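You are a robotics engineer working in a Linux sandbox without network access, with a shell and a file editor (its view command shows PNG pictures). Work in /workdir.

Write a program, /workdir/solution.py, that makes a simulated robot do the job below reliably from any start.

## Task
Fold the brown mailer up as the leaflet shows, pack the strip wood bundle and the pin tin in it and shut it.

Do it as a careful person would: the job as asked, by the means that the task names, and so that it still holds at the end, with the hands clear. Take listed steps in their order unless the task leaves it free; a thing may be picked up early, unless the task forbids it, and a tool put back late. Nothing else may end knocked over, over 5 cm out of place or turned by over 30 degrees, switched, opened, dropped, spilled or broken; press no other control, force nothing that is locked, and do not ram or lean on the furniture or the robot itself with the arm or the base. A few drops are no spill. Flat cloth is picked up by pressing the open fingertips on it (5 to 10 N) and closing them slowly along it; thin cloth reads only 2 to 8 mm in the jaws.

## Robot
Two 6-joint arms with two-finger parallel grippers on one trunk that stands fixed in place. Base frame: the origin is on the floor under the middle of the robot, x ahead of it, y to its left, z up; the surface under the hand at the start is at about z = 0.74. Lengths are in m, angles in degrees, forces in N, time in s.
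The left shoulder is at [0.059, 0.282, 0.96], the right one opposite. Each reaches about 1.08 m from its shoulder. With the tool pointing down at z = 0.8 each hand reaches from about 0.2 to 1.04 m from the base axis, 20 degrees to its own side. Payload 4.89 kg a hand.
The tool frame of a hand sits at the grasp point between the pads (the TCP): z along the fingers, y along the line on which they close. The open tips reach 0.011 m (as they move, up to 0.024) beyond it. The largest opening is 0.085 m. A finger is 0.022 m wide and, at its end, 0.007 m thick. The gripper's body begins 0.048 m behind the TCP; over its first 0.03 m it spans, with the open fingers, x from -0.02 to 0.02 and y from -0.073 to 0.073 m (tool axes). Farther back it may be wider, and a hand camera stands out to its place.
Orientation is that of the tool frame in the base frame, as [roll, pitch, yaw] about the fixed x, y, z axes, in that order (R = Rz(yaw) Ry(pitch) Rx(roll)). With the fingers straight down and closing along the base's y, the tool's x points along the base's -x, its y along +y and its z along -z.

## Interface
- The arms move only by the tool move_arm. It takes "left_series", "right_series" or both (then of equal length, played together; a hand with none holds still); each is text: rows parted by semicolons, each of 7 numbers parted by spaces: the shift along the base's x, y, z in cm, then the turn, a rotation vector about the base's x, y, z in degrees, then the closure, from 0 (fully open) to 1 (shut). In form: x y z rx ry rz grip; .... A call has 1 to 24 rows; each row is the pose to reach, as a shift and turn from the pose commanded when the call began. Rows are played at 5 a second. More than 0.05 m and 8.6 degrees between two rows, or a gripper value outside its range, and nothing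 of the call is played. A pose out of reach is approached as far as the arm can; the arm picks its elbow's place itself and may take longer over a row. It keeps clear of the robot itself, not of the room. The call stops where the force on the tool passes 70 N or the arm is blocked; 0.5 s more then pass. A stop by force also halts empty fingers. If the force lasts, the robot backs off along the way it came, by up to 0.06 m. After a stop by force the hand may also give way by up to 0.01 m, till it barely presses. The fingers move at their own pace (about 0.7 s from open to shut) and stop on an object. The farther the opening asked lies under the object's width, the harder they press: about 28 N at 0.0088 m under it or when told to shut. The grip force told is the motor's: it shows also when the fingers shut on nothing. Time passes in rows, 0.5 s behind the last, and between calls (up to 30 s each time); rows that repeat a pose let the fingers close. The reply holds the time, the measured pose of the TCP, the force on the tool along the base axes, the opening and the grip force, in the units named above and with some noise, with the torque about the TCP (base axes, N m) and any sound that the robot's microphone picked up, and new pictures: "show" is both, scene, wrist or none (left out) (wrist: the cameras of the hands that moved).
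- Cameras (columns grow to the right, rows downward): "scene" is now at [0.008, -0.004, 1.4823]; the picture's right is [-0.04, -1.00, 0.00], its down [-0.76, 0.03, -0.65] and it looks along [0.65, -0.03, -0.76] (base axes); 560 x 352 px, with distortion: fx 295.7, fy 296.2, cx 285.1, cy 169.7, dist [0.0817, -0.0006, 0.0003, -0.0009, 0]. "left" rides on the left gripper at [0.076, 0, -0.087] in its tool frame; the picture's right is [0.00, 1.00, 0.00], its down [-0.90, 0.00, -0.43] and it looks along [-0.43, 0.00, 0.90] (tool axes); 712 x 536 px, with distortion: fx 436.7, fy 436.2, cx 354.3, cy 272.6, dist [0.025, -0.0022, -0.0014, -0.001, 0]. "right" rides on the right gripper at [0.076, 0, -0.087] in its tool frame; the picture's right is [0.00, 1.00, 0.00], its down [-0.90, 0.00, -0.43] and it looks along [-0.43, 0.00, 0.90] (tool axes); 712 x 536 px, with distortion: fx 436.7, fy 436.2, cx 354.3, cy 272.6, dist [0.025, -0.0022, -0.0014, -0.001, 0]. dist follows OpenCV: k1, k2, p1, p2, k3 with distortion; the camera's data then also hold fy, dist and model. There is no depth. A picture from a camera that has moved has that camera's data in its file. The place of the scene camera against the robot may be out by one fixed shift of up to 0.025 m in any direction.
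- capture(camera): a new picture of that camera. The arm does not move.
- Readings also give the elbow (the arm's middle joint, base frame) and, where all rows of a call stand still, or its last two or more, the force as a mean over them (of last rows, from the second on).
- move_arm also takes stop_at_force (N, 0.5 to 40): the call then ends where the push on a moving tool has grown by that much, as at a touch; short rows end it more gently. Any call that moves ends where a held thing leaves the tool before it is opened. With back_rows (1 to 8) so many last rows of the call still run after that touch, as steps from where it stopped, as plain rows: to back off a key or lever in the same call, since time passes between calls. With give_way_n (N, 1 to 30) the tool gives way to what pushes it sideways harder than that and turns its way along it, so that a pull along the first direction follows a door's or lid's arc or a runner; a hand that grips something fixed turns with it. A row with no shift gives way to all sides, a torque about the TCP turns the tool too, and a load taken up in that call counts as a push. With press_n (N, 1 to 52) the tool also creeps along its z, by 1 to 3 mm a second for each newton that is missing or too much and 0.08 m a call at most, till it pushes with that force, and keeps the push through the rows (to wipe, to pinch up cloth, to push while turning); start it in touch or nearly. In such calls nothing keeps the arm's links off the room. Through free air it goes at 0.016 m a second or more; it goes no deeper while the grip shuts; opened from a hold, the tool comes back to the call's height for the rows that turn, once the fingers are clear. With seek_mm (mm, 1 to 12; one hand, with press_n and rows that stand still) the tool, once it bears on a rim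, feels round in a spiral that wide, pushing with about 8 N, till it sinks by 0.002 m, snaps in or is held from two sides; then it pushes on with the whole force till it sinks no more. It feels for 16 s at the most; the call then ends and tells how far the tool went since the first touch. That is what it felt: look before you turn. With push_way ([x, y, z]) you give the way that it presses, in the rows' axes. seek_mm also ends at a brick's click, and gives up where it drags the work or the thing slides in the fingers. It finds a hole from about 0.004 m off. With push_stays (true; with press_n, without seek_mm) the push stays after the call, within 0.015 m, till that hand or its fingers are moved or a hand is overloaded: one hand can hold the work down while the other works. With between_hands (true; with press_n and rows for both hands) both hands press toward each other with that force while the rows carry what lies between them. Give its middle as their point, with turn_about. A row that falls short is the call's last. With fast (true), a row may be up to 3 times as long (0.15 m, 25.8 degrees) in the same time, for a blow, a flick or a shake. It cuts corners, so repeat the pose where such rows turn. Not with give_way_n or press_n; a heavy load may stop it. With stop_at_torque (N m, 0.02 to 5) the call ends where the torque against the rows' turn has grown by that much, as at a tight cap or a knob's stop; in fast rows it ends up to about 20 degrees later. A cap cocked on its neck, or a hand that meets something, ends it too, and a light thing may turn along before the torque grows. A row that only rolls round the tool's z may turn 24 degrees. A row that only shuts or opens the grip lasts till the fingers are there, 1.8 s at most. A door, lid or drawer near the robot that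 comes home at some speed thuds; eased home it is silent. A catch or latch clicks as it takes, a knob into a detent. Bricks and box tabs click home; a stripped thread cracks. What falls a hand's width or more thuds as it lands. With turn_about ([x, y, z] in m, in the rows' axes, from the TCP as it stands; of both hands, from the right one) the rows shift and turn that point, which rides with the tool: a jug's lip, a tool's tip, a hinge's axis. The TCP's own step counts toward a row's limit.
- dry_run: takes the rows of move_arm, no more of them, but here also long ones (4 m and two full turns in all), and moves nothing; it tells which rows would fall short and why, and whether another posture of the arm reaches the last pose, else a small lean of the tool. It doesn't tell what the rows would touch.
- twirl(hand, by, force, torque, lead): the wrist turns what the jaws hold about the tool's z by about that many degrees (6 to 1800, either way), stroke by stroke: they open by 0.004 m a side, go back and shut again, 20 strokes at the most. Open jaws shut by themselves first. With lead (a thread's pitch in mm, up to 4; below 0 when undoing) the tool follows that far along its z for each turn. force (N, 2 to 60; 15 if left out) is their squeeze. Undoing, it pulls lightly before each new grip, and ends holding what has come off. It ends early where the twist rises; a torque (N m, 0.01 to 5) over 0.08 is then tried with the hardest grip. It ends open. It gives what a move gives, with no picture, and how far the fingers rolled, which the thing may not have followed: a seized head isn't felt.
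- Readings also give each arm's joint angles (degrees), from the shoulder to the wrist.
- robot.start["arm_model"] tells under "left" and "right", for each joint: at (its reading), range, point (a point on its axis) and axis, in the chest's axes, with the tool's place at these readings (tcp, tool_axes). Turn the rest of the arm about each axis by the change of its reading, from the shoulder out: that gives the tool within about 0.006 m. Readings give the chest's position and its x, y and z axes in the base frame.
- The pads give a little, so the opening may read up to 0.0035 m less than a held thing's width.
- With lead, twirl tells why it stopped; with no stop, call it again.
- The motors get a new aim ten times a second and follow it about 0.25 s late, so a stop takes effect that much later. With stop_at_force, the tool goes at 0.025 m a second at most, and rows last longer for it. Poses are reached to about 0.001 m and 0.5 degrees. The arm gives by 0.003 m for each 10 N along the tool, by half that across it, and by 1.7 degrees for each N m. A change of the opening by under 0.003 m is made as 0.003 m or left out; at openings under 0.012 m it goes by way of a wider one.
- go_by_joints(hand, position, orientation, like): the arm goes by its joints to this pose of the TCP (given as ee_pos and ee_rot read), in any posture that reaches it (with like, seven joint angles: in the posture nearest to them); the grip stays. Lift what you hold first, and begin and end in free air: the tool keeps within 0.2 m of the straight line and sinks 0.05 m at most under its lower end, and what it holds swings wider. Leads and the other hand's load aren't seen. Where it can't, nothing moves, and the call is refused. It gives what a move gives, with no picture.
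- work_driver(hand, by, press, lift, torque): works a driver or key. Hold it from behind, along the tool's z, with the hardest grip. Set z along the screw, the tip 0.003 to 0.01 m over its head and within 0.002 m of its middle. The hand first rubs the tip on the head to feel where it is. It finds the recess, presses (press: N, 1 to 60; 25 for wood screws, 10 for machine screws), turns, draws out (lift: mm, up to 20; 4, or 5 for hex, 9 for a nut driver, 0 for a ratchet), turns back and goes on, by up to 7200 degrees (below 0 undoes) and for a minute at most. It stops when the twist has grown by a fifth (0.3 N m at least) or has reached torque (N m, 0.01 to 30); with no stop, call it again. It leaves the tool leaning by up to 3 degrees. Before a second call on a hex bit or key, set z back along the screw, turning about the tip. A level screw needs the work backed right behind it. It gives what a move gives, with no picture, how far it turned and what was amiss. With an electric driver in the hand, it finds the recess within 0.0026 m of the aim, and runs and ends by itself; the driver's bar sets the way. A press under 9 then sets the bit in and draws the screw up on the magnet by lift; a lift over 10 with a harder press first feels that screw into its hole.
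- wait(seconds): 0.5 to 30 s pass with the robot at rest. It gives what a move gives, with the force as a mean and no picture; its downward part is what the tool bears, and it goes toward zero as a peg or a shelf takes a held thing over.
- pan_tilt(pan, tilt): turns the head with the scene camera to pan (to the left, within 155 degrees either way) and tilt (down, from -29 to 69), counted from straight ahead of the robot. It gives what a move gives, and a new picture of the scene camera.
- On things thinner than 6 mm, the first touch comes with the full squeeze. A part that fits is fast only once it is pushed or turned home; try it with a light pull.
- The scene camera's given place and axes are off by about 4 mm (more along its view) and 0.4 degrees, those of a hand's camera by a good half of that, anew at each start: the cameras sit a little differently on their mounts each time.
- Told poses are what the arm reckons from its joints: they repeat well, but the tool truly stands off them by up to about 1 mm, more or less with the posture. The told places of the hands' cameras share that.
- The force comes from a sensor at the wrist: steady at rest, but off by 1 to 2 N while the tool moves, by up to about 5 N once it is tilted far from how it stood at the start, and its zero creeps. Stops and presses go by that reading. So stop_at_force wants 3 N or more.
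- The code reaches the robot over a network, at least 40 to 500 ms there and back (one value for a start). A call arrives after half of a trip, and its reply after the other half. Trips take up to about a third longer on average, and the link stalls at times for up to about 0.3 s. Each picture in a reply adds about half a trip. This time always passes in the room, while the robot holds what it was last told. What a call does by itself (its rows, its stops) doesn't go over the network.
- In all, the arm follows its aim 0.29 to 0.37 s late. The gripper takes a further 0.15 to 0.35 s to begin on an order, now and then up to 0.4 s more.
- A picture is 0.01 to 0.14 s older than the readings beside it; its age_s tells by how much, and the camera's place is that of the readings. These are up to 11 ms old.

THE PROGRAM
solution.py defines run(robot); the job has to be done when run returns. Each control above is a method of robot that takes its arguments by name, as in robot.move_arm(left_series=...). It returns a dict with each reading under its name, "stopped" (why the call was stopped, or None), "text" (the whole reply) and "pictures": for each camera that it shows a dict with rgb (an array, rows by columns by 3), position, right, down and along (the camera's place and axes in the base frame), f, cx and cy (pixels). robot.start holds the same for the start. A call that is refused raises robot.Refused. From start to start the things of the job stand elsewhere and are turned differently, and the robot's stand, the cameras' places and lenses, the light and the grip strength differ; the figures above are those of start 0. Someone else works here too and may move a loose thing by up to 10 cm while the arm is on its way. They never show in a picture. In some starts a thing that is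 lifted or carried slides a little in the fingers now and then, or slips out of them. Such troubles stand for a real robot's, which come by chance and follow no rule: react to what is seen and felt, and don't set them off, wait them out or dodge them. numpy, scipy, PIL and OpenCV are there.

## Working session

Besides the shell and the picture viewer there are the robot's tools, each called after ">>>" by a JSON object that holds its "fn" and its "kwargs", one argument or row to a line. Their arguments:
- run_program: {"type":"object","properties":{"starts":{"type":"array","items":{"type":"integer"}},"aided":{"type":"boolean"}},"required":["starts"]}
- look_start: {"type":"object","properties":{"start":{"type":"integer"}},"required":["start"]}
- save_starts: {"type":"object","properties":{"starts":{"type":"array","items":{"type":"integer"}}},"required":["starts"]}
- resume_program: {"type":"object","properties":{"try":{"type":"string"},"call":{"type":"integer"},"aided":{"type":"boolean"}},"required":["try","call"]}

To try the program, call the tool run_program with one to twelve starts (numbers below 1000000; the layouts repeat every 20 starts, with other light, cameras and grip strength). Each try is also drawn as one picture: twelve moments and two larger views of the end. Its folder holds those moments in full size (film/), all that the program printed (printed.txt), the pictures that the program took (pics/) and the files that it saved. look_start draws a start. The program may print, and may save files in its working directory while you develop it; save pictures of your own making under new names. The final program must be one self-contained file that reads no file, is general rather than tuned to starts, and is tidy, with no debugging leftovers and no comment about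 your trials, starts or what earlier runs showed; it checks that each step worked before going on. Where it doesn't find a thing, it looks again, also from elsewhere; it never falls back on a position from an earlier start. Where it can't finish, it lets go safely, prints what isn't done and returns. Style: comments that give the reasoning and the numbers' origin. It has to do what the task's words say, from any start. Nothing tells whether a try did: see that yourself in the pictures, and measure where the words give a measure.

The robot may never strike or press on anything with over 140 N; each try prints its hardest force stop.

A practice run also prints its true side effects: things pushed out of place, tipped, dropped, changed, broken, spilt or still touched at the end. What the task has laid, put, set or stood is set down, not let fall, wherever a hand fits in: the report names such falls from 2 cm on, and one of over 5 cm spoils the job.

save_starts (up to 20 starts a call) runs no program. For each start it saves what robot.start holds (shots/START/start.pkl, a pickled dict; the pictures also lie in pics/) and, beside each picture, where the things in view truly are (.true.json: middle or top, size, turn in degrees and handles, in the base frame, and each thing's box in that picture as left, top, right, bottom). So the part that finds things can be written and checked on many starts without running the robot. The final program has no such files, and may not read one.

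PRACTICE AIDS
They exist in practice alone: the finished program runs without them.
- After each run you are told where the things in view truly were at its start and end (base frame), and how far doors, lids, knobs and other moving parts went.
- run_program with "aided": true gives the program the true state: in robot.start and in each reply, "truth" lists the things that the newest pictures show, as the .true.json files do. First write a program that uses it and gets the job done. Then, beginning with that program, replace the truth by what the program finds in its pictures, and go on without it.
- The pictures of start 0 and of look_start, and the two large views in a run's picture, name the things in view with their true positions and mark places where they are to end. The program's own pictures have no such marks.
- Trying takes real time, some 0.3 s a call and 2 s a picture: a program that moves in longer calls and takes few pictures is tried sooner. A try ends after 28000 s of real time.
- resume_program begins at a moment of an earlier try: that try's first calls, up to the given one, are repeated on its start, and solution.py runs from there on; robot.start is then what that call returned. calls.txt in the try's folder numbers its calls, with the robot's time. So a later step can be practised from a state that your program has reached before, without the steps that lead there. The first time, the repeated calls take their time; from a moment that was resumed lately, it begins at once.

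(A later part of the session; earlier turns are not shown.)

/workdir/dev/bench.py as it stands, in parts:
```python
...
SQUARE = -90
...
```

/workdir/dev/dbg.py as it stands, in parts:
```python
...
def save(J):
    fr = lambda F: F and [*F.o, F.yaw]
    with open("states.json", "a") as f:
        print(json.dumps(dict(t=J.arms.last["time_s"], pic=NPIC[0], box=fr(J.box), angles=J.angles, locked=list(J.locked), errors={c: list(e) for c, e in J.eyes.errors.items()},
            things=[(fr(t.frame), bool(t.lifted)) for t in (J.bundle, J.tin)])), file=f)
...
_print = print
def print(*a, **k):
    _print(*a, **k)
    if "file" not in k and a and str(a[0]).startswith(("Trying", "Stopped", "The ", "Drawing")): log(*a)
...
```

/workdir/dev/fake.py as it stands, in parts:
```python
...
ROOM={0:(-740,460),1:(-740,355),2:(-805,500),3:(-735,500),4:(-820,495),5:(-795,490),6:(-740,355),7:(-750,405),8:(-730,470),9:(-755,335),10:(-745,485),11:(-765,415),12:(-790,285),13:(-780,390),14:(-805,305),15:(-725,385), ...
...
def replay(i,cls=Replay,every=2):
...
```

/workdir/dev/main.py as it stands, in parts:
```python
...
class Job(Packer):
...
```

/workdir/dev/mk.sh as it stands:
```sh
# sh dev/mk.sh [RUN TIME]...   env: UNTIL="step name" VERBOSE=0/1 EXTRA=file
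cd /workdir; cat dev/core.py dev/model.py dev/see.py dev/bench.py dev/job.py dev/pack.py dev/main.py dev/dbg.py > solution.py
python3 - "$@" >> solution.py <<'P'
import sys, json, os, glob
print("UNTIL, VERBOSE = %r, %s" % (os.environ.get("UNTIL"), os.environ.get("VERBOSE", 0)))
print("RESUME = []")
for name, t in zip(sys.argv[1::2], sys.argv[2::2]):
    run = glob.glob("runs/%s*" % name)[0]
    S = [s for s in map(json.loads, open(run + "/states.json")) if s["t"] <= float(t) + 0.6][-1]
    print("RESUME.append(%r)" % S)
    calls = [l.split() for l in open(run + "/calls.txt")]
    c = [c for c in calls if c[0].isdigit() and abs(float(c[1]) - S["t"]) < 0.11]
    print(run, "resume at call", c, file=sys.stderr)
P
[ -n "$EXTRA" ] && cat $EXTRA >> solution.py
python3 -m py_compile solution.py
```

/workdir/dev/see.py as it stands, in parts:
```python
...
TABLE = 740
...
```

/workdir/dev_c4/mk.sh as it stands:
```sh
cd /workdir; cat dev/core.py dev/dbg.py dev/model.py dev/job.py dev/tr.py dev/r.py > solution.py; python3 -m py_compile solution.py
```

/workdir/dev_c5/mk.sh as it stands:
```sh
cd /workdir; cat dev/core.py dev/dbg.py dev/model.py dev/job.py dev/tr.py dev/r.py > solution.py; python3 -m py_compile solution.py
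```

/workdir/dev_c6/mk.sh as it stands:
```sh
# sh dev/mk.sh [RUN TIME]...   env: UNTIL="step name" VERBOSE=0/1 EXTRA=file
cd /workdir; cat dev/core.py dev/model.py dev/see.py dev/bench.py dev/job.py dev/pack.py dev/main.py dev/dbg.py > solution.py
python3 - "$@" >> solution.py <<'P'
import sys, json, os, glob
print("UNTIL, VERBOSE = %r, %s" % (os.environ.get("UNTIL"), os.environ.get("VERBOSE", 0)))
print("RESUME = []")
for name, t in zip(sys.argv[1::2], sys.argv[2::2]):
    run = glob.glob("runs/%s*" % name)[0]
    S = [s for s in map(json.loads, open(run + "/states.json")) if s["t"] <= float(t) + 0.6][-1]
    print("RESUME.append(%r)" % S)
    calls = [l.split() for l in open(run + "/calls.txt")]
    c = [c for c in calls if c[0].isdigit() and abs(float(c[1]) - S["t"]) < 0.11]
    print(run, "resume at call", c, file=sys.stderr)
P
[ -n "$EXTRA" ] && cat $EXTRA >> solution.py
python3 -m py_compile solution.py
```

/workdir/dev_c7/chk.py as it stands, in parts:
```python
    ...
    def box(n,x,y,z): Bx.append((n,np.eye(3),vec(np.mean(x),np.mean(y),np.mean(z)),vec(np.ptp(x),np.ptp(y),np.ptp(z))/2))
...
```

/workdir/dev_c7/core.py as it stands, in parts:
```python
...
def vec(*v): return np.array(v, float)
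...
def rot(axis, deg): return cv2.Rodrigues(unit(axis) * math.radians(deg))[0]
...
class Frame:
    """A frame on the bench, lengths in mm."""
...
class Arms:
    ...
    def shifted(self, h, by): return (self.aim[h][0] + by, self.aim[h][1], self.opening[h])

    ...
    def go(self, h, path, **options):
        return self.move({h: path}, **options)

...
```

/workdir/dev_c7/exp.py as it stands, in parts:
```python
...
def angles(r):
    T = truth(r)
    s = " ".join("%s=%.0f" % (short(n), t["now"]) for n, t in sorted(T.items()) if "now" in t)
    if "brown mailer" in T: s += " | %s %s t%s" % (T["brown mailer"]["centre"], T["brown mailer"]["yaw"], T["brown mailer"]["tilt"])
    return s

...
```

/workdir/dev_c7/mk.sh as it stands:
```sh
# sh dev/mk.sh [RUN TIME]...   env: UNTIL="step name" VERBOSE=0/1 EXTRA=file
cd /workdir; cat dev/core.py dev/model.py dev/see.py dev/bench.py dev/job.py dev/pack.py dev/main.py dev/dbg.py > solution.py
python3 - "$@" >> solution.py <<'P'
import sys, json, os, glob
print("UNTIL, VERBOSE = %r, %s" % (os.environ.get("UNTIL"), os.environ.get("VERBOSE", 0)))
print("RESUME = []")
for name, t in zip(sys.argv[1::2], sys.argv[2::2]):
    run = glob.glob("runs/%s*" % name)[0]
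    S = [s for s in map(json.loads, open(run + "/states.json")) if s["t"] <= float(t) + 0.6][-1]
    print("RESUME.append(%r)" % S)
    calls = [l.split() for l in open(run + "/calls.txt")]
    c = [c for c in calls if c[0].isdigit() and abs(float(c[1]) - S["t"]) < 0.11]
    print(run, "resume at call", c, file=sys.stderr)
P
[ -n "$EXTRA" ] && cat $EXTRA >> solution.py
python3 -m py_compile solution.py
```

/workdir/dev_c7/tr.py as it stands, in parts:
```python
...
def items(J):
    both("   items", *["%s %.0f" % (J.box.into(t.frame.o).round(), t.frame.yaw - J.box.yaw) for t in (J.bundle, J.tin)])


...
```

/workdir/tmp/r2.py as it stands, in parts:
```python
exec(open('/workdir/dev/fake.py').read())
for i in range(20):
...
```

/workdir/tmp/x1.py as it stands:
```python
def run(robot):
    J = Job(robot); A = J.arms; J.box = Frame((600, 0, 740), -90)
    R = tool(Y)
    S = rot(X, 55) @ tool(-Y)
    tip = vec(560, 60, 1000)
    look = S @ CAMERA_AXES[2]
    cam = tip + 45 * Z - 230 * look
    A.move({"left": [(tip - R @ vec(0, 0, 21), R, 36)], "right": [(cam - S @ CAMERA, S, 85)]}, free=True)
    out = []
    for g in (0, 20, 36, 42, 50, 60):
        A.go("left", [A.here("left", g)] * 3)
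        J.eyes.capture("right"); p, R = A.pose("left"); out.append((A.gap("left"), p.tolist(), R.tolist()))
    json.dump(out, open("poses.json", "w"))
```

View /workdir/tmp/a.png

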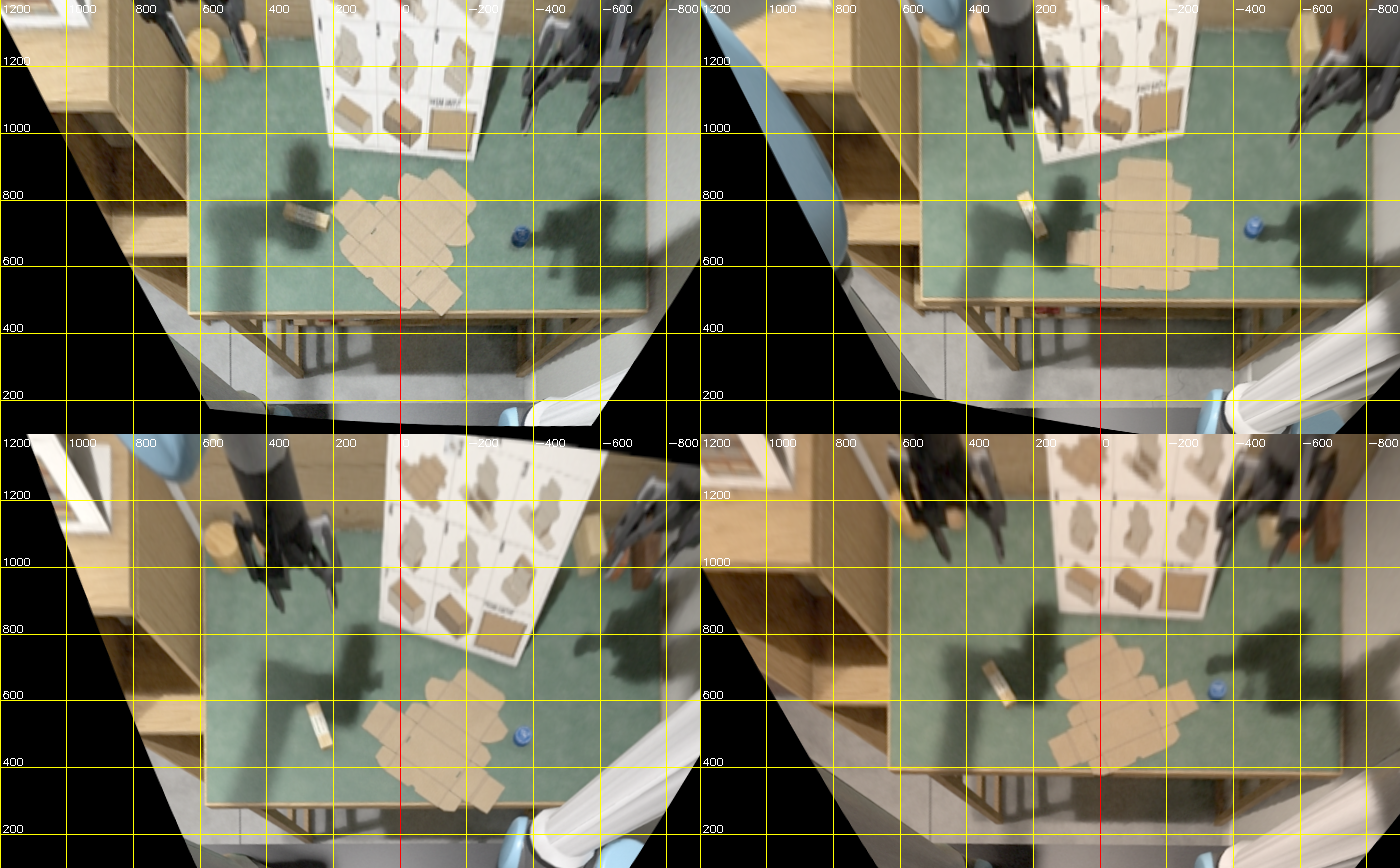

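```bash
cd /workdir; cat > tmp/r1.py <<'E'
exec(open('/workdir/dev/fake.py').read())
from multiprocessing import Pool
for i in ROOM: ROOM[i]=(-720,ROOM[i][1]+15)
def f(a):
    i,y=a
    class R(Replay):
        def station(self):
            x, _, _ = self.box.o
            return Frame((np.clip(x, 480 if self.angles["back"] > 62 else 0, 610), y, TABLE), SQUARE)
        def is_clear(self,t): return True
    J,W=replay(i,R,3)
    s=sorted((v,t) for (k,t),v in W.items() if k=='shelf')[:8]
    e=sorted((v,t) for (k,t),v in W.items() if k=='elbow')[:3]
    return '%d y%d '%a+' '.join('%s %.0f'%(t,v) for v,t in s)+' | '+' '.join('%s %.0f'%(t,v) for v,t in e)
with Pool(2) as p: print('\n'.join(p.map(f,[(i,y) for i in (8,19,12) for y in (-60,0,40,80)])))
E
time OMP_NUM_THREADS=1 python3 tmp/r1.py
```

```text
8 y-60 ear/r -16 park/r -13 wings_in/r -7 lift_side/r -4 square/r -2 hold_for_front/r -1 take/r 1 wing/r 4 | back_wall/r 33 wing/l 43 wing/r 44
8 y0 wings_in/r -4 ear/r -3 park/r -3 square/r -2 hold_for_front/r -1 take/r 1 hold_front/r 7 hold_for_back/r 10 | back_wall/l 31 park/l 36 get_under/l 48
8 y40 square/r -2 park/r -2 hold_for_front/r -1 take/r 1 wings_in/r 5 ear/r 6 hold_front/r 10 hold_inside/r 10 | back_wall/l 30 wing/r 43 wing/l 44
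8 y80 square/r -2 park/r -2 hold_for_front/r -1 take/r 1 ear/r 11 wings_in/r 12 hold_inside/r 13 wing/r 13 | back_wall/l 35 wing/r 42 wing/l 43
19 y-60 park/r -6 push_back/r 1 get_under/r 4 ear/r 4 hold_ears/r 6 hold_inside/r 7 wings_in/r 8 tuck/r 9 | back_wall/r 65 park/r 67 wing/l 69
19 y0 park/r -15 hold_front/r -15 hold_for_back/r -6 hold_inside/r 1 hold_side/r 2 get_under/r 4 hold_ears/r 5 roll_side/r 6 | back_wall/l 60 park/l 62 get_under/l 69
19 y40 park/r -13 hold_front/r -12 hold_for_back/r -5 hold_ears/r -2 hold_side/r -2 hold_inside/r -2 roll_side/r -1 ear/r 0 | back_wall/l 64 park/l 65 wing/r 70
19 y80 hold_front/r -8 park/r -7 take/r -5 hold_inside/r -5 hold_side/r -5 wing/r -5 ear/r -5 hold_for_back/r -5 | back_wall/l 62 wing/r 66 wing/l 67
12 y-60 park/r -19 push_back/r -5 square/r -4 hold_inside/r -4 hold_ears/r 3 get_under/r 7 back_wall/r 9 hold_for_front/r 10 | wing/l 80 wing/r 81 back_wall/r 82
12 y0 park/r -38 hold_for_back/r -37 hold_front/r -24 hold_ears/r -8 hold_inside/r -7 square/r -4 hold_side/r 1 roll_side/r 1 | flap/l 76 back_wall/l 77 wing/l 81
12 y40 park/r -36 hold_for_back/r -35 hold_front/r -24 hold_inside/r -13 wings_in/r -11 roll_side/r -11 get_under/r -11 ear/r -9 | wing/r 80 back_wall/l 81 wing/l 81
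12 y80 park/r -36 hold_for_back/r -36 hold_front/r -21 get_under/r -17 hold_inside/r -17 roll_side/r -17 ear/r -16 take/r -14 | wing/r 79 wing/l 81 back_wall/l 83
real	0m9.945s
user	0m18.917s
sys	0m0.124s
```

```bash
cd /workdir; cat > dev/x3.py <<'E'
def run(robot):
    J = Job(robot); A = J.arms; m = robot.start["arm_model"]["right"]
    def fk(q):
        R=np.eye(3); t=np.zeros(3)
        for i in range(7):
            p=1000*vec(*m['point'][i])+[0,0,960]; a=vec(*m['axis'][i])
            if i==2: continue
            S=rot(a,q[i]-m['at'][i]); t=t+R@(p-S@p); R=R@S
        return R@(1000*vec(*m['tcp'])+[0,0,960])+t, R@np.array(m['tool_axes']).T, 85
    def Q(j1, j2):
        j3 = 100 - j2
        return vec(j1, j2, 0, j3, j2 + j3, 90, j1)
    A.go("left", [A.shifted("left", vec(0, 150, 100))])
    for j2, sign in ((-25, 1), (-12, 1), (-3, 1), (-3, -1), (5, -1), (12, -1), (20, -1)):
        try:
            A.go("right", [fk(Q(0, j2))])
            for j1 in np.arange(2, 37 if sign > 0 else 29, 2) * sign:
                A.go("right", [fk(Q(j1, j2))])
                q = vec(*A.last["right_joint angles"]); d = (q - Q(j1, j2))[:2]
                if np.abs(d).max() > 0.45:
                    break
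            _print(j2, "j1", j1, "read", q[[0, 1, 3]], A.last["right_elbow"])
        except Mishap as why:
            _print(j2, "j1", j1, "stop", str(why)[:40], A.last["right_joint angles"], A.last["right_elbow"])
        A.go("right", [fk(Q(0, j2))])
E
EXTRA=dev/x3.py sh dev/mk.sh; grep -n "STOP" runs/057_start28/log.txt | head -5
```

```text
73:  STOP front_wall stopped in row 4 (left hand): the held thing left the tool; the commanded pose is now
170:  STOP ear stopped in row 16 (right hand): the arm was blocked; the commanded pose is now the me
174:  STOP let_go stopped in row 2 (right hand): the arm was blocked; the commanded pose is now the mea
196:  STOP ear stopped in row 17 (right hand): the arm was blocked; the commanded pose is now the me
201:  STOP let_go stopped in row 2 (right hand): the arm was blocked (forearm on something outside); th
```

>>> {"fn": "run_program", "kwargs": {
  "starts": [19,3],
  "aided": true
}}

```text
start 19: the program crashed; ended at 34 s after 29 calls; force stops 0; side effects: none; picture: runs/061_start19/film.png
truly, at the start (base frame, m): brown mailer middle [0.527, -0.079, 0.741], turned -65.0 degrees; strip wood bundle middle [0.632, 0.282, 0.749], turned -148.0 degrees; brown mailer inside top [0.531, -0.078, 0.743], turned -65.0 degrees; pin tin middle [0.624, -0.351, 0.749], turned -85.0 degrees; brown mailer right inner wall middle [0.607, -0.255, 0.741], turned to -0.0 degrees (shut 90.0, open 0.0); brown mailer right wall top middle [0.594, -0.225, 0.741], turned to -0.0 degrees (shut 90.0, open 0.0); brown mailer right outer wall middle [0.58, -0.194, 0.741], turned to -0.0 degrees (shut 90.0, open 0.0); brown mailer left lid wing middle [0.631, 0.085, 0.741], turned to 0.0 degrees (shut 90.0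, open 0.0); brown mailer right front ear middle [0.502, -0.217, 0.741], turned to -0.0 degrees (shut 90.0, open 0.0); brown mailer right back ear middle [0.648, -0.15, 0.741], turned to 0.0 degrees (shut 90.0, open 0.0); brown mailer left back ear middle [0.553, 0.059, 0.741], turned to 0.0 degrees (shut 90.0, open 0.0); brown mailer left inner wall middle [0.447, 0.097, 0.741], turned to -0.0 degrees (shut 90.0, open 0.0); brown mailer right lid wing middle [0.719, -0.109, 0.741], turned to 0.0 degrees (shut 90.0, open 0.0); brown mailer left wall top middle [0.461, 0.067, 0.741], turned to -0.0 degrees (shut 90.0, open 0.0); brown mailer front wall middle [0.453, -0.113, 0.741], turned to 0.0 degrees (shut 90.0, open 0.0); brown mailer left outer wall middle [0.475, 0.036, 0.741], turned to -0.0 degrees (shut 90.0, open 0.0)
truly, at the end (base frame, m): brown mailer middle [0.527, -0.079, 0.741], turned -65.0 degrees; strip wood bundle middle [0.632, 0.282, 0.749], turned -148.0 degrees; brown mailer inside top [0.531, -0.078, 0.743], turned -65.0 degrees; pin tin middle [0.624, -0.351, 0.749], turned -85.0 degrees; brown mailer front wall middle [0.453, -0.113, 0.741], turned to 0.0 degrees (shut 90.0, open 0.0); brown mailer left front ear middle [0.406, -0.008, 0.741], turned to -0.0 degrees (shut 90.0, open 0.0); brown mailer right front ear middle [0.502, -0.217, 0.741], turned to -0.0 degrees (shut 90.0, open 0.0); brown mailer left outer wall middle [0.475, 0.036, 0.741], turned to -0.0 degrees (shut 90.0, open 0.0); brown mailer left wall top middle [0.461, 0.067, 0.741], turned to -0.0 degrees (shut 90.0, open 0.0); brown mailer left inner wall middle [0.447, 0.097, 0.741], turned to -0.0 degrees (shut 90.0, open 0.0); brown mailer right outer wall middle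 [0.58, -0.194, 0.741], turned to -0.0 degrees (shut 90.0, open 0.0); brown mailer back wall middle [0.602, -0.045, 0.741], turned to -0.0 degrees (shut 90.0, open 0.0); brown mailer left back ear middle [0.553, 0.059, 0.741], turned to 0.0 degrees (shut 90.0, open 0.0); brown mailer right wall top middle [0.594, -0.225, 0.741], turned to -0.0 degrees (shut 90.0, open 0.0); brown mailer right inner wall middle [0.607, -0.255, 0.741], turned to -0.0 degrees (shut 90.0, open 0.0); brown mailer right back ear middle [0.648, -0.15, 0.741], turned to 0.0 degrees (shut 90.0, open 0.0)
truly, parts that move: brown mailer right inner wall turns from 90 (shut) to 0 (open) degrees: -0 at the start, -0 to -0 on the way, -0 at the end; brown mailer right wall top turns from 90 (shut) to 0 (open) degrees: -0 at the start, -0 to -0 on the way, -0 at the end; brown mailer right outer wall turns from 90 (shut) to 0 (open) degrees: -0 at the start, -0 to -0 on the way, -0 at the end; brown mailer left lid wing turns from 90 (shut) to 0 (open) degrees: 0 at the start, 0 to 0 on the way, 0 at the end; brown mailer right front ear turns from 90 (shut) to 0 (open) degrees: -0 at the start, -0 to -0 on the way, -0 at the end; brown mailer right back ear turns from 90 (shut) to 0 (open) degrees: 0 at the start, 0 to 0 on the way, 0 at the end; brown mailer left back ear turns from 90 (shut) to 0 (open) degrees: 0 at the start, 0 to 0 on the way, 0 at the end; brown mailer left inner wall turns from 90 (shut) to 0 (open) degrees: -0 at the start, -0 to -0 on the way, -0 at the end
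  STOP run stopped in row 1 (right hand): the arm was blocked (forearm on something outside); th
-25 j1 16 stop stopped in row 1 (right hand): the arm w [15.5, -25.1, 0.0, 125.0, 100.0, 90.0, 15.6] [-0.1149, -0.4609, 1.345]
  STOP run stopped in row 1 (right hand): the arm was blocked; the commanded pose is now the mea
-12 j1 32 stop stopped in row 1 (right hand): the arm w [31.5, -11.6, 0.0, 111.7, 100.1, 90.0, 31.5] [-0.0159, -0.459, 1.3761]
  STOP run stopped in row 3 (right hand): the arm was blocked; the commanded pose is now the mea
Traceback (most recent call last):
  File "solution.py", line 1325, in run
    A.go("right", [fk(Q(0, j2))])
    ~~~~^^^^^^^^^^^^^^^^^^^^^^^^^
  File "solution.py", line 138, in go
    return self.move({h: path}, **options)
           ~~~~~~~~~^^^^^^^^^^^^^^^^^^^^^^
  File "solution.py", line 131, in move
    raise Mishap(stopped)
<run_path>.Mishap: stopped in row 3 (right hand): the arm was blocked; the commanded pose is now the measured one

start 3: the program crashed; ended at 107 s after 97 calls; force stops 0; side effects: none; picture: runs/061_start3/film.png
truly, at the start (base frame, m): brown mailer middle [0.637, -0.011, 0.741], turned -114.0 degrees; strip wood bundle middle [0.659, 0.284, 0.749], turned -28.0 degrees; brown mailer inside top [0.64, -0.013, 0.743], turned -114.0 degrees; pin tin middle [0.7, -0.321, 0.749], turned -100.0 degrees; brown mailer right inner wall middle [0.557, -0.187, 0.741], turned to -0.0 degrees (shut 90.0, open 0.0); brown mailer left front ear middle [0.611, 0.127, 0.741], turned to -0.0 degrees (shut 90.0, open 0.0); brown mailer right wall top middle [0.57, -0.157, 0.741], turned to -0.0 degrees (shut 90.0, open 0.0); brown mailer left inner wall middle [0.717, 0.165, 0.741],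 turned to -0.0 degrees (shut 90.0, open 0.0); brown mailer left wall top middle [0.703, 0.135, 0.741], turned to -0.0 degrees (shut 90.0, open 0.0); brown mailer right outer wall middle [0.584, -0.126, 0.741], turned to -0.0 degrees (shut 90.0, open 0.0); brown mailer right back ear middle [0.662, -0.149, 0.741], turned to 0.0 degrees (shut 90.0, open 0.0); brown mailer left outer wall middle [0.689, 0.104, 0.741], turned to -0.0 degrees (shut 90.0, open 0.0); brown mailer right front ear middle [0.516, -0.082, 0.741], turned to -0.0 degrees (shut 90.0, open 0.0); brown mailer right lid wing middle [0.74, -0.175, 0.741], turned to 0.0 degrees (shut 90.0, open 0.0); brown mailer front wall middle [0.562, 0.023, 0.741], turned to 0.0 degrees (shut 90.0, open 0.0); brown mailer left back ear middle [0.758, 0.06, 0.741], turned to 0.0 degrees (shut 90.0, open 0.0)
truly, at the end (base frame, m): brown mailer middle [0.637, -0.011, 0.741], turned -114.0 degrees; strip wood bundle middle [0.659, 0.284, 0.749], turned -28.0 degrees; brown mailer inside top [0.64, -0.013, 0.743], turned -114.0 degrees; pin tin middle [0.7, -0.321, 0.749], turned -100.0 degrees; brown mailer right lid wing middle [0.74, -0.175, 0.741], turned to 0.0 degrees (shut 90.0, open 0.0); brown mailer left inner wall middle [0.717, 0.165, 0.741], turned to -0.0 degrees (shut 90.0, open 0.0); brown mailer left front ear middle [0.611, 0.127, 0.741], turned to -0.0 degrees (shut 90.0, open 0.0); brown mailer right inner wall middle [0.557, -0.187, 0.741], turned to -0.0 degrees (shut 90.0, open 0.0); brown mailer left wall top middle [0.703, 0.135, 0.741], turned to -0.0 degrees (shut 90.0, open 0.0); brown mailer right back ear middle [0.662, -0.149, 0.741], turned to 0.0 degrees (shut 90.0, open 0.0)
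truly, parts that move: brown mailer right inner wall turns from 90 (shut) to 0 (open) degrees: -0 at the start, -0 to -0 on the way, -0 at the end; brown mailer left front ear turns from 90 (shut) to 0 (open) degrees: -0 at the start, -0 to -0 on the way, -0 at the end; brown mailer right wall top turns from 90 (shut) to 0 (open) degrees: -0 at the start, -0 to -0 on the way, -0 at the end; brown mailer left inner wall turns from 90 (shut) to 0 (open) degrees: -0 at the start, -0 to -0 on the way, -0 at the end; brown mailer left wall top turns from 90 (shut) to 0 (open) degrees: -0 at the start, -0 to -0 on the way, -0 at the end; brown mailer right outer wall turns from 90 (shut) to 0 (open) degrees: -0 at the start, -0 to -0 on the way, -0 at the end; brown mailer right back ear turns from 90 (shut) to 0 (open) degrees: 0 at the start, 0 to 0 on the way, 0 at the end; brown mailer left outer wall turns from 90 (shut) to 0 (open) degrees: -0 at the start, -0 to -0 on the way, -0 at the end
  STOP run stopped in row 1 (right hand): the arm was blocked (forearm on something outside); th
-25 j1 16 stop stopped in row 1 (right hand): the arm w [15.3, -25.0, 0.0, 125.0, 100.0, 90.0, 15.5] [-0.1148, -0.461, 1.3449]
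  STOP run stopped in row 1 (right hand): the arm was blocked (forearm on something outside); th
-12 j1 32 stop stopped in row 1 (right hand): the arm w [31.4, -11.7, 0.0, 111.7, 100.0, 90.0, 31.5] [-0.0169, -0.459, 1.3759]
-3 j1 36 read [ 35.7  -3.2 103.3] [0.0369, -0.4279, 1.384]
  STOP run stopped in row 1 (right hand): the arm was blocked (forearm on something outside); th
-3 j1 -24 stop stopped in row 1 (right hand): the arm w [-20.6, -2.3, 0.0, 102.6, 100.3, 90.1, -20.6] [0.0459, -0.4069, 1.3849]
  STOP run stopped in row 1 (right hand): the arm was blocked (forearm on something outside); th
5 j1 -24 stop stopped in row 1 (right hand): the arm w [-21.9, 5.0, 0.0, 95.1, 100.2, 90.0, -22.1] [0.0972, -0.4271, 1.3829]
  STOP run stopped in row 1 (right hand): the arm was blocked (forearm on something outside); th
12 j1 -14 stop stopped in row 1 (right hand): the arm w [-13.3, 11.9, 0.0, 88.4, 100.2, 90.0, -13.3] [0.1468, -0.4329, 1.3761]
  STOP run stopped in row 1 (right hand): the arm was blocked (forearm on something outside); th
20 j1 -18 stop stopped in row 1 (right hand): the arm w [-17.0, 20.1, 0.0, 79.8, 100.0, 90.0, -17.1] [0.2021, -0.4561, 1.359]
  STOP run stopped in row 1 (right hand): the arm was blocked; the commanded pose is now the mea
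Traceback (most recent call last):
  File "solution.py", line 1325, in run
    A.go("right", [fk(Q(0, j2))])
    ~~~~^^^^^^^^^^^^^^^^^^^^^^^^^
  File "solution.py", line 138, in go
    return self.move({h: path}, **options)
           ~~~~~~~~~^^^^^^^^^^^^^^^^^^^^^^
  File "solution.py", line 131, in move
    raise Mishap(stopped)
<run_path>.Mishap: stopped in row 1 (right hand): the arm was blocked; the commanded pose is now the measured one
```

```bash
cd /workdir; cat dev/x1.py dev/x2.py; ls runs/058_start28/pics | tail -5; ls runs/059_start8/pics runs/060_start8/pics | grep png; sed -n 160,205p runs/057_start28/log.txt | cut -c1-150
```

```text
def run(robot):
    J = Job(robot); S = min(RESUME, key=lambda s: np.linalg.norm(Frame(s["box"][:3], s["box"][3]).into(J.arms.point("right"))[:2] - (90, 18))); J.box = B = Frame(S["box"][:3], S["box"][3]); A = J.arms; h = "right"; s = 1
    def rep(tag):
        T = truth(A.last)
        both(tag, B.into(A.point(h)).round(1), (A.force(h) @ B.R).round(0), "g%.1f" % A.gap(h), "N%.0f" % A.last[h + "_finger_force"], [T[n]["now"] if n in T else None for n in (h + " outer", h + " top", h + " inner")], T["brown mailer"]["yaw"] if "brown mailer" in T else None, "CLICK" if "click" in A.last["text"] else "")
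    def pinch(opening, z=23, lean=40, v=18):
        return B.pose(vec(s * (96.9 - opening / 2), v, z), tool(-V, -V, lean), opening)
    A.last = robot.capture(camera="left") and robot.wait(seconds=0.5); rep("start %.1f" % B.yaw)
    A.opening[h] = 13.5
    A.go(h, [pinch(13.5)] * 2, free=True); rep("13.5")
    A.go(h, [(*pinch(9.4)[:2], 0)] * 3); rep("shut")
    A.go(h, [A.here(h)] * 10, press_n=20, push_way=[0, 0, -1]); rep("press 20")
    A.go(h, [A.here(h)] * 4 + [A.here(h, o) for o in (3, 6, 9, 12, 12, 12, 12)], press_n=25, push_way=[0, 0, -1]); rep("open")
    A.go(h, [pinch(13.5, 25)], free=True); rep("up")
    raise SystemExit
def run(robot):
    A = Job(robot).arms
    A.move({h: [(vec(830, -200 * side_of(h), 960), A.aim[h][1], 85)] for h in HANDS})
    for pan, tilt in ((-70, 10), (-110, 10), (70, 20), (0, -5)):
        robot.pan_tilt(pan=pan, tilt=tilt)
159_scene.json
159_scene.png
000_left.png
000_right.png
000_scene.png
000_left.png
000_right.png
000_scene.png
002_scene.png
003_scene.png
004_scene.png
005_scene.png
 228 0.95 612,-107,-90 W80/79 E82/86/-39/-38 L1/0/0 R0/0/0 G0/1 LF-34/0 
     true 612,-107,-90 W?/? E83/89/-39/-38 L?/0/0 R?/0/0 G0/1 LF-34/0 str [-368.   87.    9.] pin [323.  38.   9.]
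===== fold the right ears in
  234 hold:631 l -47.2 -3.7 105.1 F 0 -0 -1 g0.0  B=80 F=80 LBE=89 LFE=82 lid=-34 RFE=-39 RW=1
      pic 38 right watch
  235 hold:634 l -48.2 -3.7 12.3 F -0 -1 1 g0.0  B=80 F=80 LBE=89 LFE=82 lid=-34 RBE=-38 RFE=-39
  237 hold:635 T l -48.1 -3.7 5.0 F 1 -1 2 g0.0 | B=80 F=80 LBE=89 LFE=82 lid=-34 RBE=-38 RFE=-39
  239 hold:637 P l -48.2 -3.6 4.2 F -3 -7 24 g0.0  B=80 F=80 LBE=89 LFE=82 lid=-34 RBE=-38 RFE=-39
      pic 39 right watch
  243 ear:774 r 163.6 -107.9 132.8 F 1 1 -1 g0.0 | B=80 F=80 LBE=89 LFE=82 lid=-34 RBE=-38 RFE=-39
  STOP ear stopped in row 16 (right hand): the arm was blocked; the commanded pose is now the me
  TXT the right forearm leant on something, up to 45 N
Trying to fold the right ears in: stopped in row 16 (right hand): the arm was blocked; the commanded pose is now the measured one
  244 let_go:1163 r 165.8 -108.0 134.0 F 1 1 -1 g0.0 | B=80 F=80 LBE=89 LFE=82 lid=-34 RBE=-38 RFE=-39
  STOP let_go stopped in row 2 (right hand): the arm was blocked; the commanded pose is now the mea
  TXT the right forearm leant on something, up to 24 N
Drawing the right hand back: stopped in row 2 (right hand): the arm was blocked; the commanded pose is now the measured one
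  246 let_go:1163 r 199.5 -111.1 171.3 F 0 1 -1 g0.0  B=80 F=80 LBE=89 LFE=82 lid=-34 RBE=-38 RFE=-39
  TXT the right forearm leant on something, up to 16 N
  249 park:513 r 195.8 -26.2 327.2 F -1 0 -1 g84.8  B=80 F=80 LBE=89 LFE=82 lid=-34 RBE=-38 RFE=-39
  250 let_go:1163 l -58.5 -3.9 54.2 F 0 -1 -1 g0.0  B=80 F=80 LBE=89 LFE=82 lid=-34 RBE=-38 RFE=-39
   resync left [-0.1 -0.3 11.2]
  253 park:513 l -194.9 -29.1 338.0 F -0 -1 -1 g85.2  LBE=89 LFE=82 lid=-34 RBE=-38 RFE=-39 RW=1
  254 park:513 l -195.1 -28.9 327.4 F 1 -1 1 g85.2  LBE=89 LFE=82 lid=-34 RBE=-38 RFE=-39 RW=1
      pic 40 left both_views
      pic 41 right both_views
 254 0.96 613,-107,-90 W80/79 E80/86/-39/-38 L1/0/0 R0/0/0 G0/1 LF-34/0 
     true 613,-107,-90 W?/? E83/89/-39/-38 L?/0/0 R?/0/0 G0/1 LF-34/0 str [-369.   86.    9.] pin [323.  37.   9.]
===== fold the right ears in
  258 hold:631 l -48.3 -3.7 104.4 F -0 -1 0 g0.0  B=80 F=80 LBE=89 LFE=82 lid=-34 RFE=-39 RW=1
      pic 42 right watch
  260 hold:634 l -48.0 -3.6 11.9 F -0 -1 0 g0.0  B=80 F=80 LBE=89 LFE=82 lid=-34 RBE=-38 RFE=-39
  262 hold:635 T l -48.1 -3.6 5.0 F 1 -1 1 g0.0 | B=80 F=80 LBE=89 LFE=82 lid=-34 RBE=-38 RFE=-39
  263 hold:637 P l -48.1 -3.7 4.3 F -2 -8 26 g0.0  B=80 F=80 LBE=89 LFE=82 lid=-34 RBE=-38 RFE=-39
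      pic 43 right watch
  268 ear:774 r 161.0 -108.3 126.4 F 0 1 -1 g0.0 | B=80 F=80 LBE=89 LFE=82 lid=-34 RBE=-38 RFE=-39
  STOP ear stopped in row 17 (right hand): the arm was blocked; the commanded pose is now the me
  TXT the right forearm leant on something, up to 82 N
  TXT hardest press of base, trunk or arm so far: 78 N
Trying to fold the right ears in: stopped in row 17 (right hand): the arm was blocked; the commanded pose is now the measured one
  269 let_go:1163 r 162.2 -107.9 128.8 F 1 1 -1 g0.0 | B=80 F=80 LBE=89 LFE=82 lid=-34 RBE=-37 RFE=-39
  STOP let_go stopped in row 2 (right hand): the arm was blocked (forearm on something outside); th
  TXT the right forearm leant on something, up to 70 N
  TXT hardest press of base, trunk or arm so far: 78 N
Drawing the right hand back: stopped in row 2 (right hand): the arm was blocked (forearm on something outside); the commanded pose is now the measured
  270 let_go:1163 r 163.7 -108.9 129.9 F 1 1 -0 g0.0 | B=80 F=80 LBE=89 LFE=82 lid=-34 RBE=-37 RFE=-39
```

```bash
cd /workdir; python3 -c "
from PIL import Image
import numpy as np
ims=[np.array(Image.open('runs/060_start8/pics/00%d_scene.png'%i).convert('RGB').resize((840,528),Image.BICUBIC)) for i in (2,3)]
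Image.fromarray((255*(np.hstack(ims)/255)**.7).astype('uint8')).save('tmp/a.png')"; cat runs/060_start8/pics/003_scene.json | head -c 600
```

```text
{"position": [-0.1268, -0.1117, 1.5593], "right": [-0.9394, 0.3427, 0.0], "down": [0.0601, 0.1647, -0.9845], "along": [-0.3374, -0.9249, -0.1753], "f": 257.9, "cx": 285.1, "cy": 169.7, "fy": 258.3, "dist": [0.0817, -0.0006, 0.0003, -0.0009, 0], "model": "radial", "age_s": 0.042}
```

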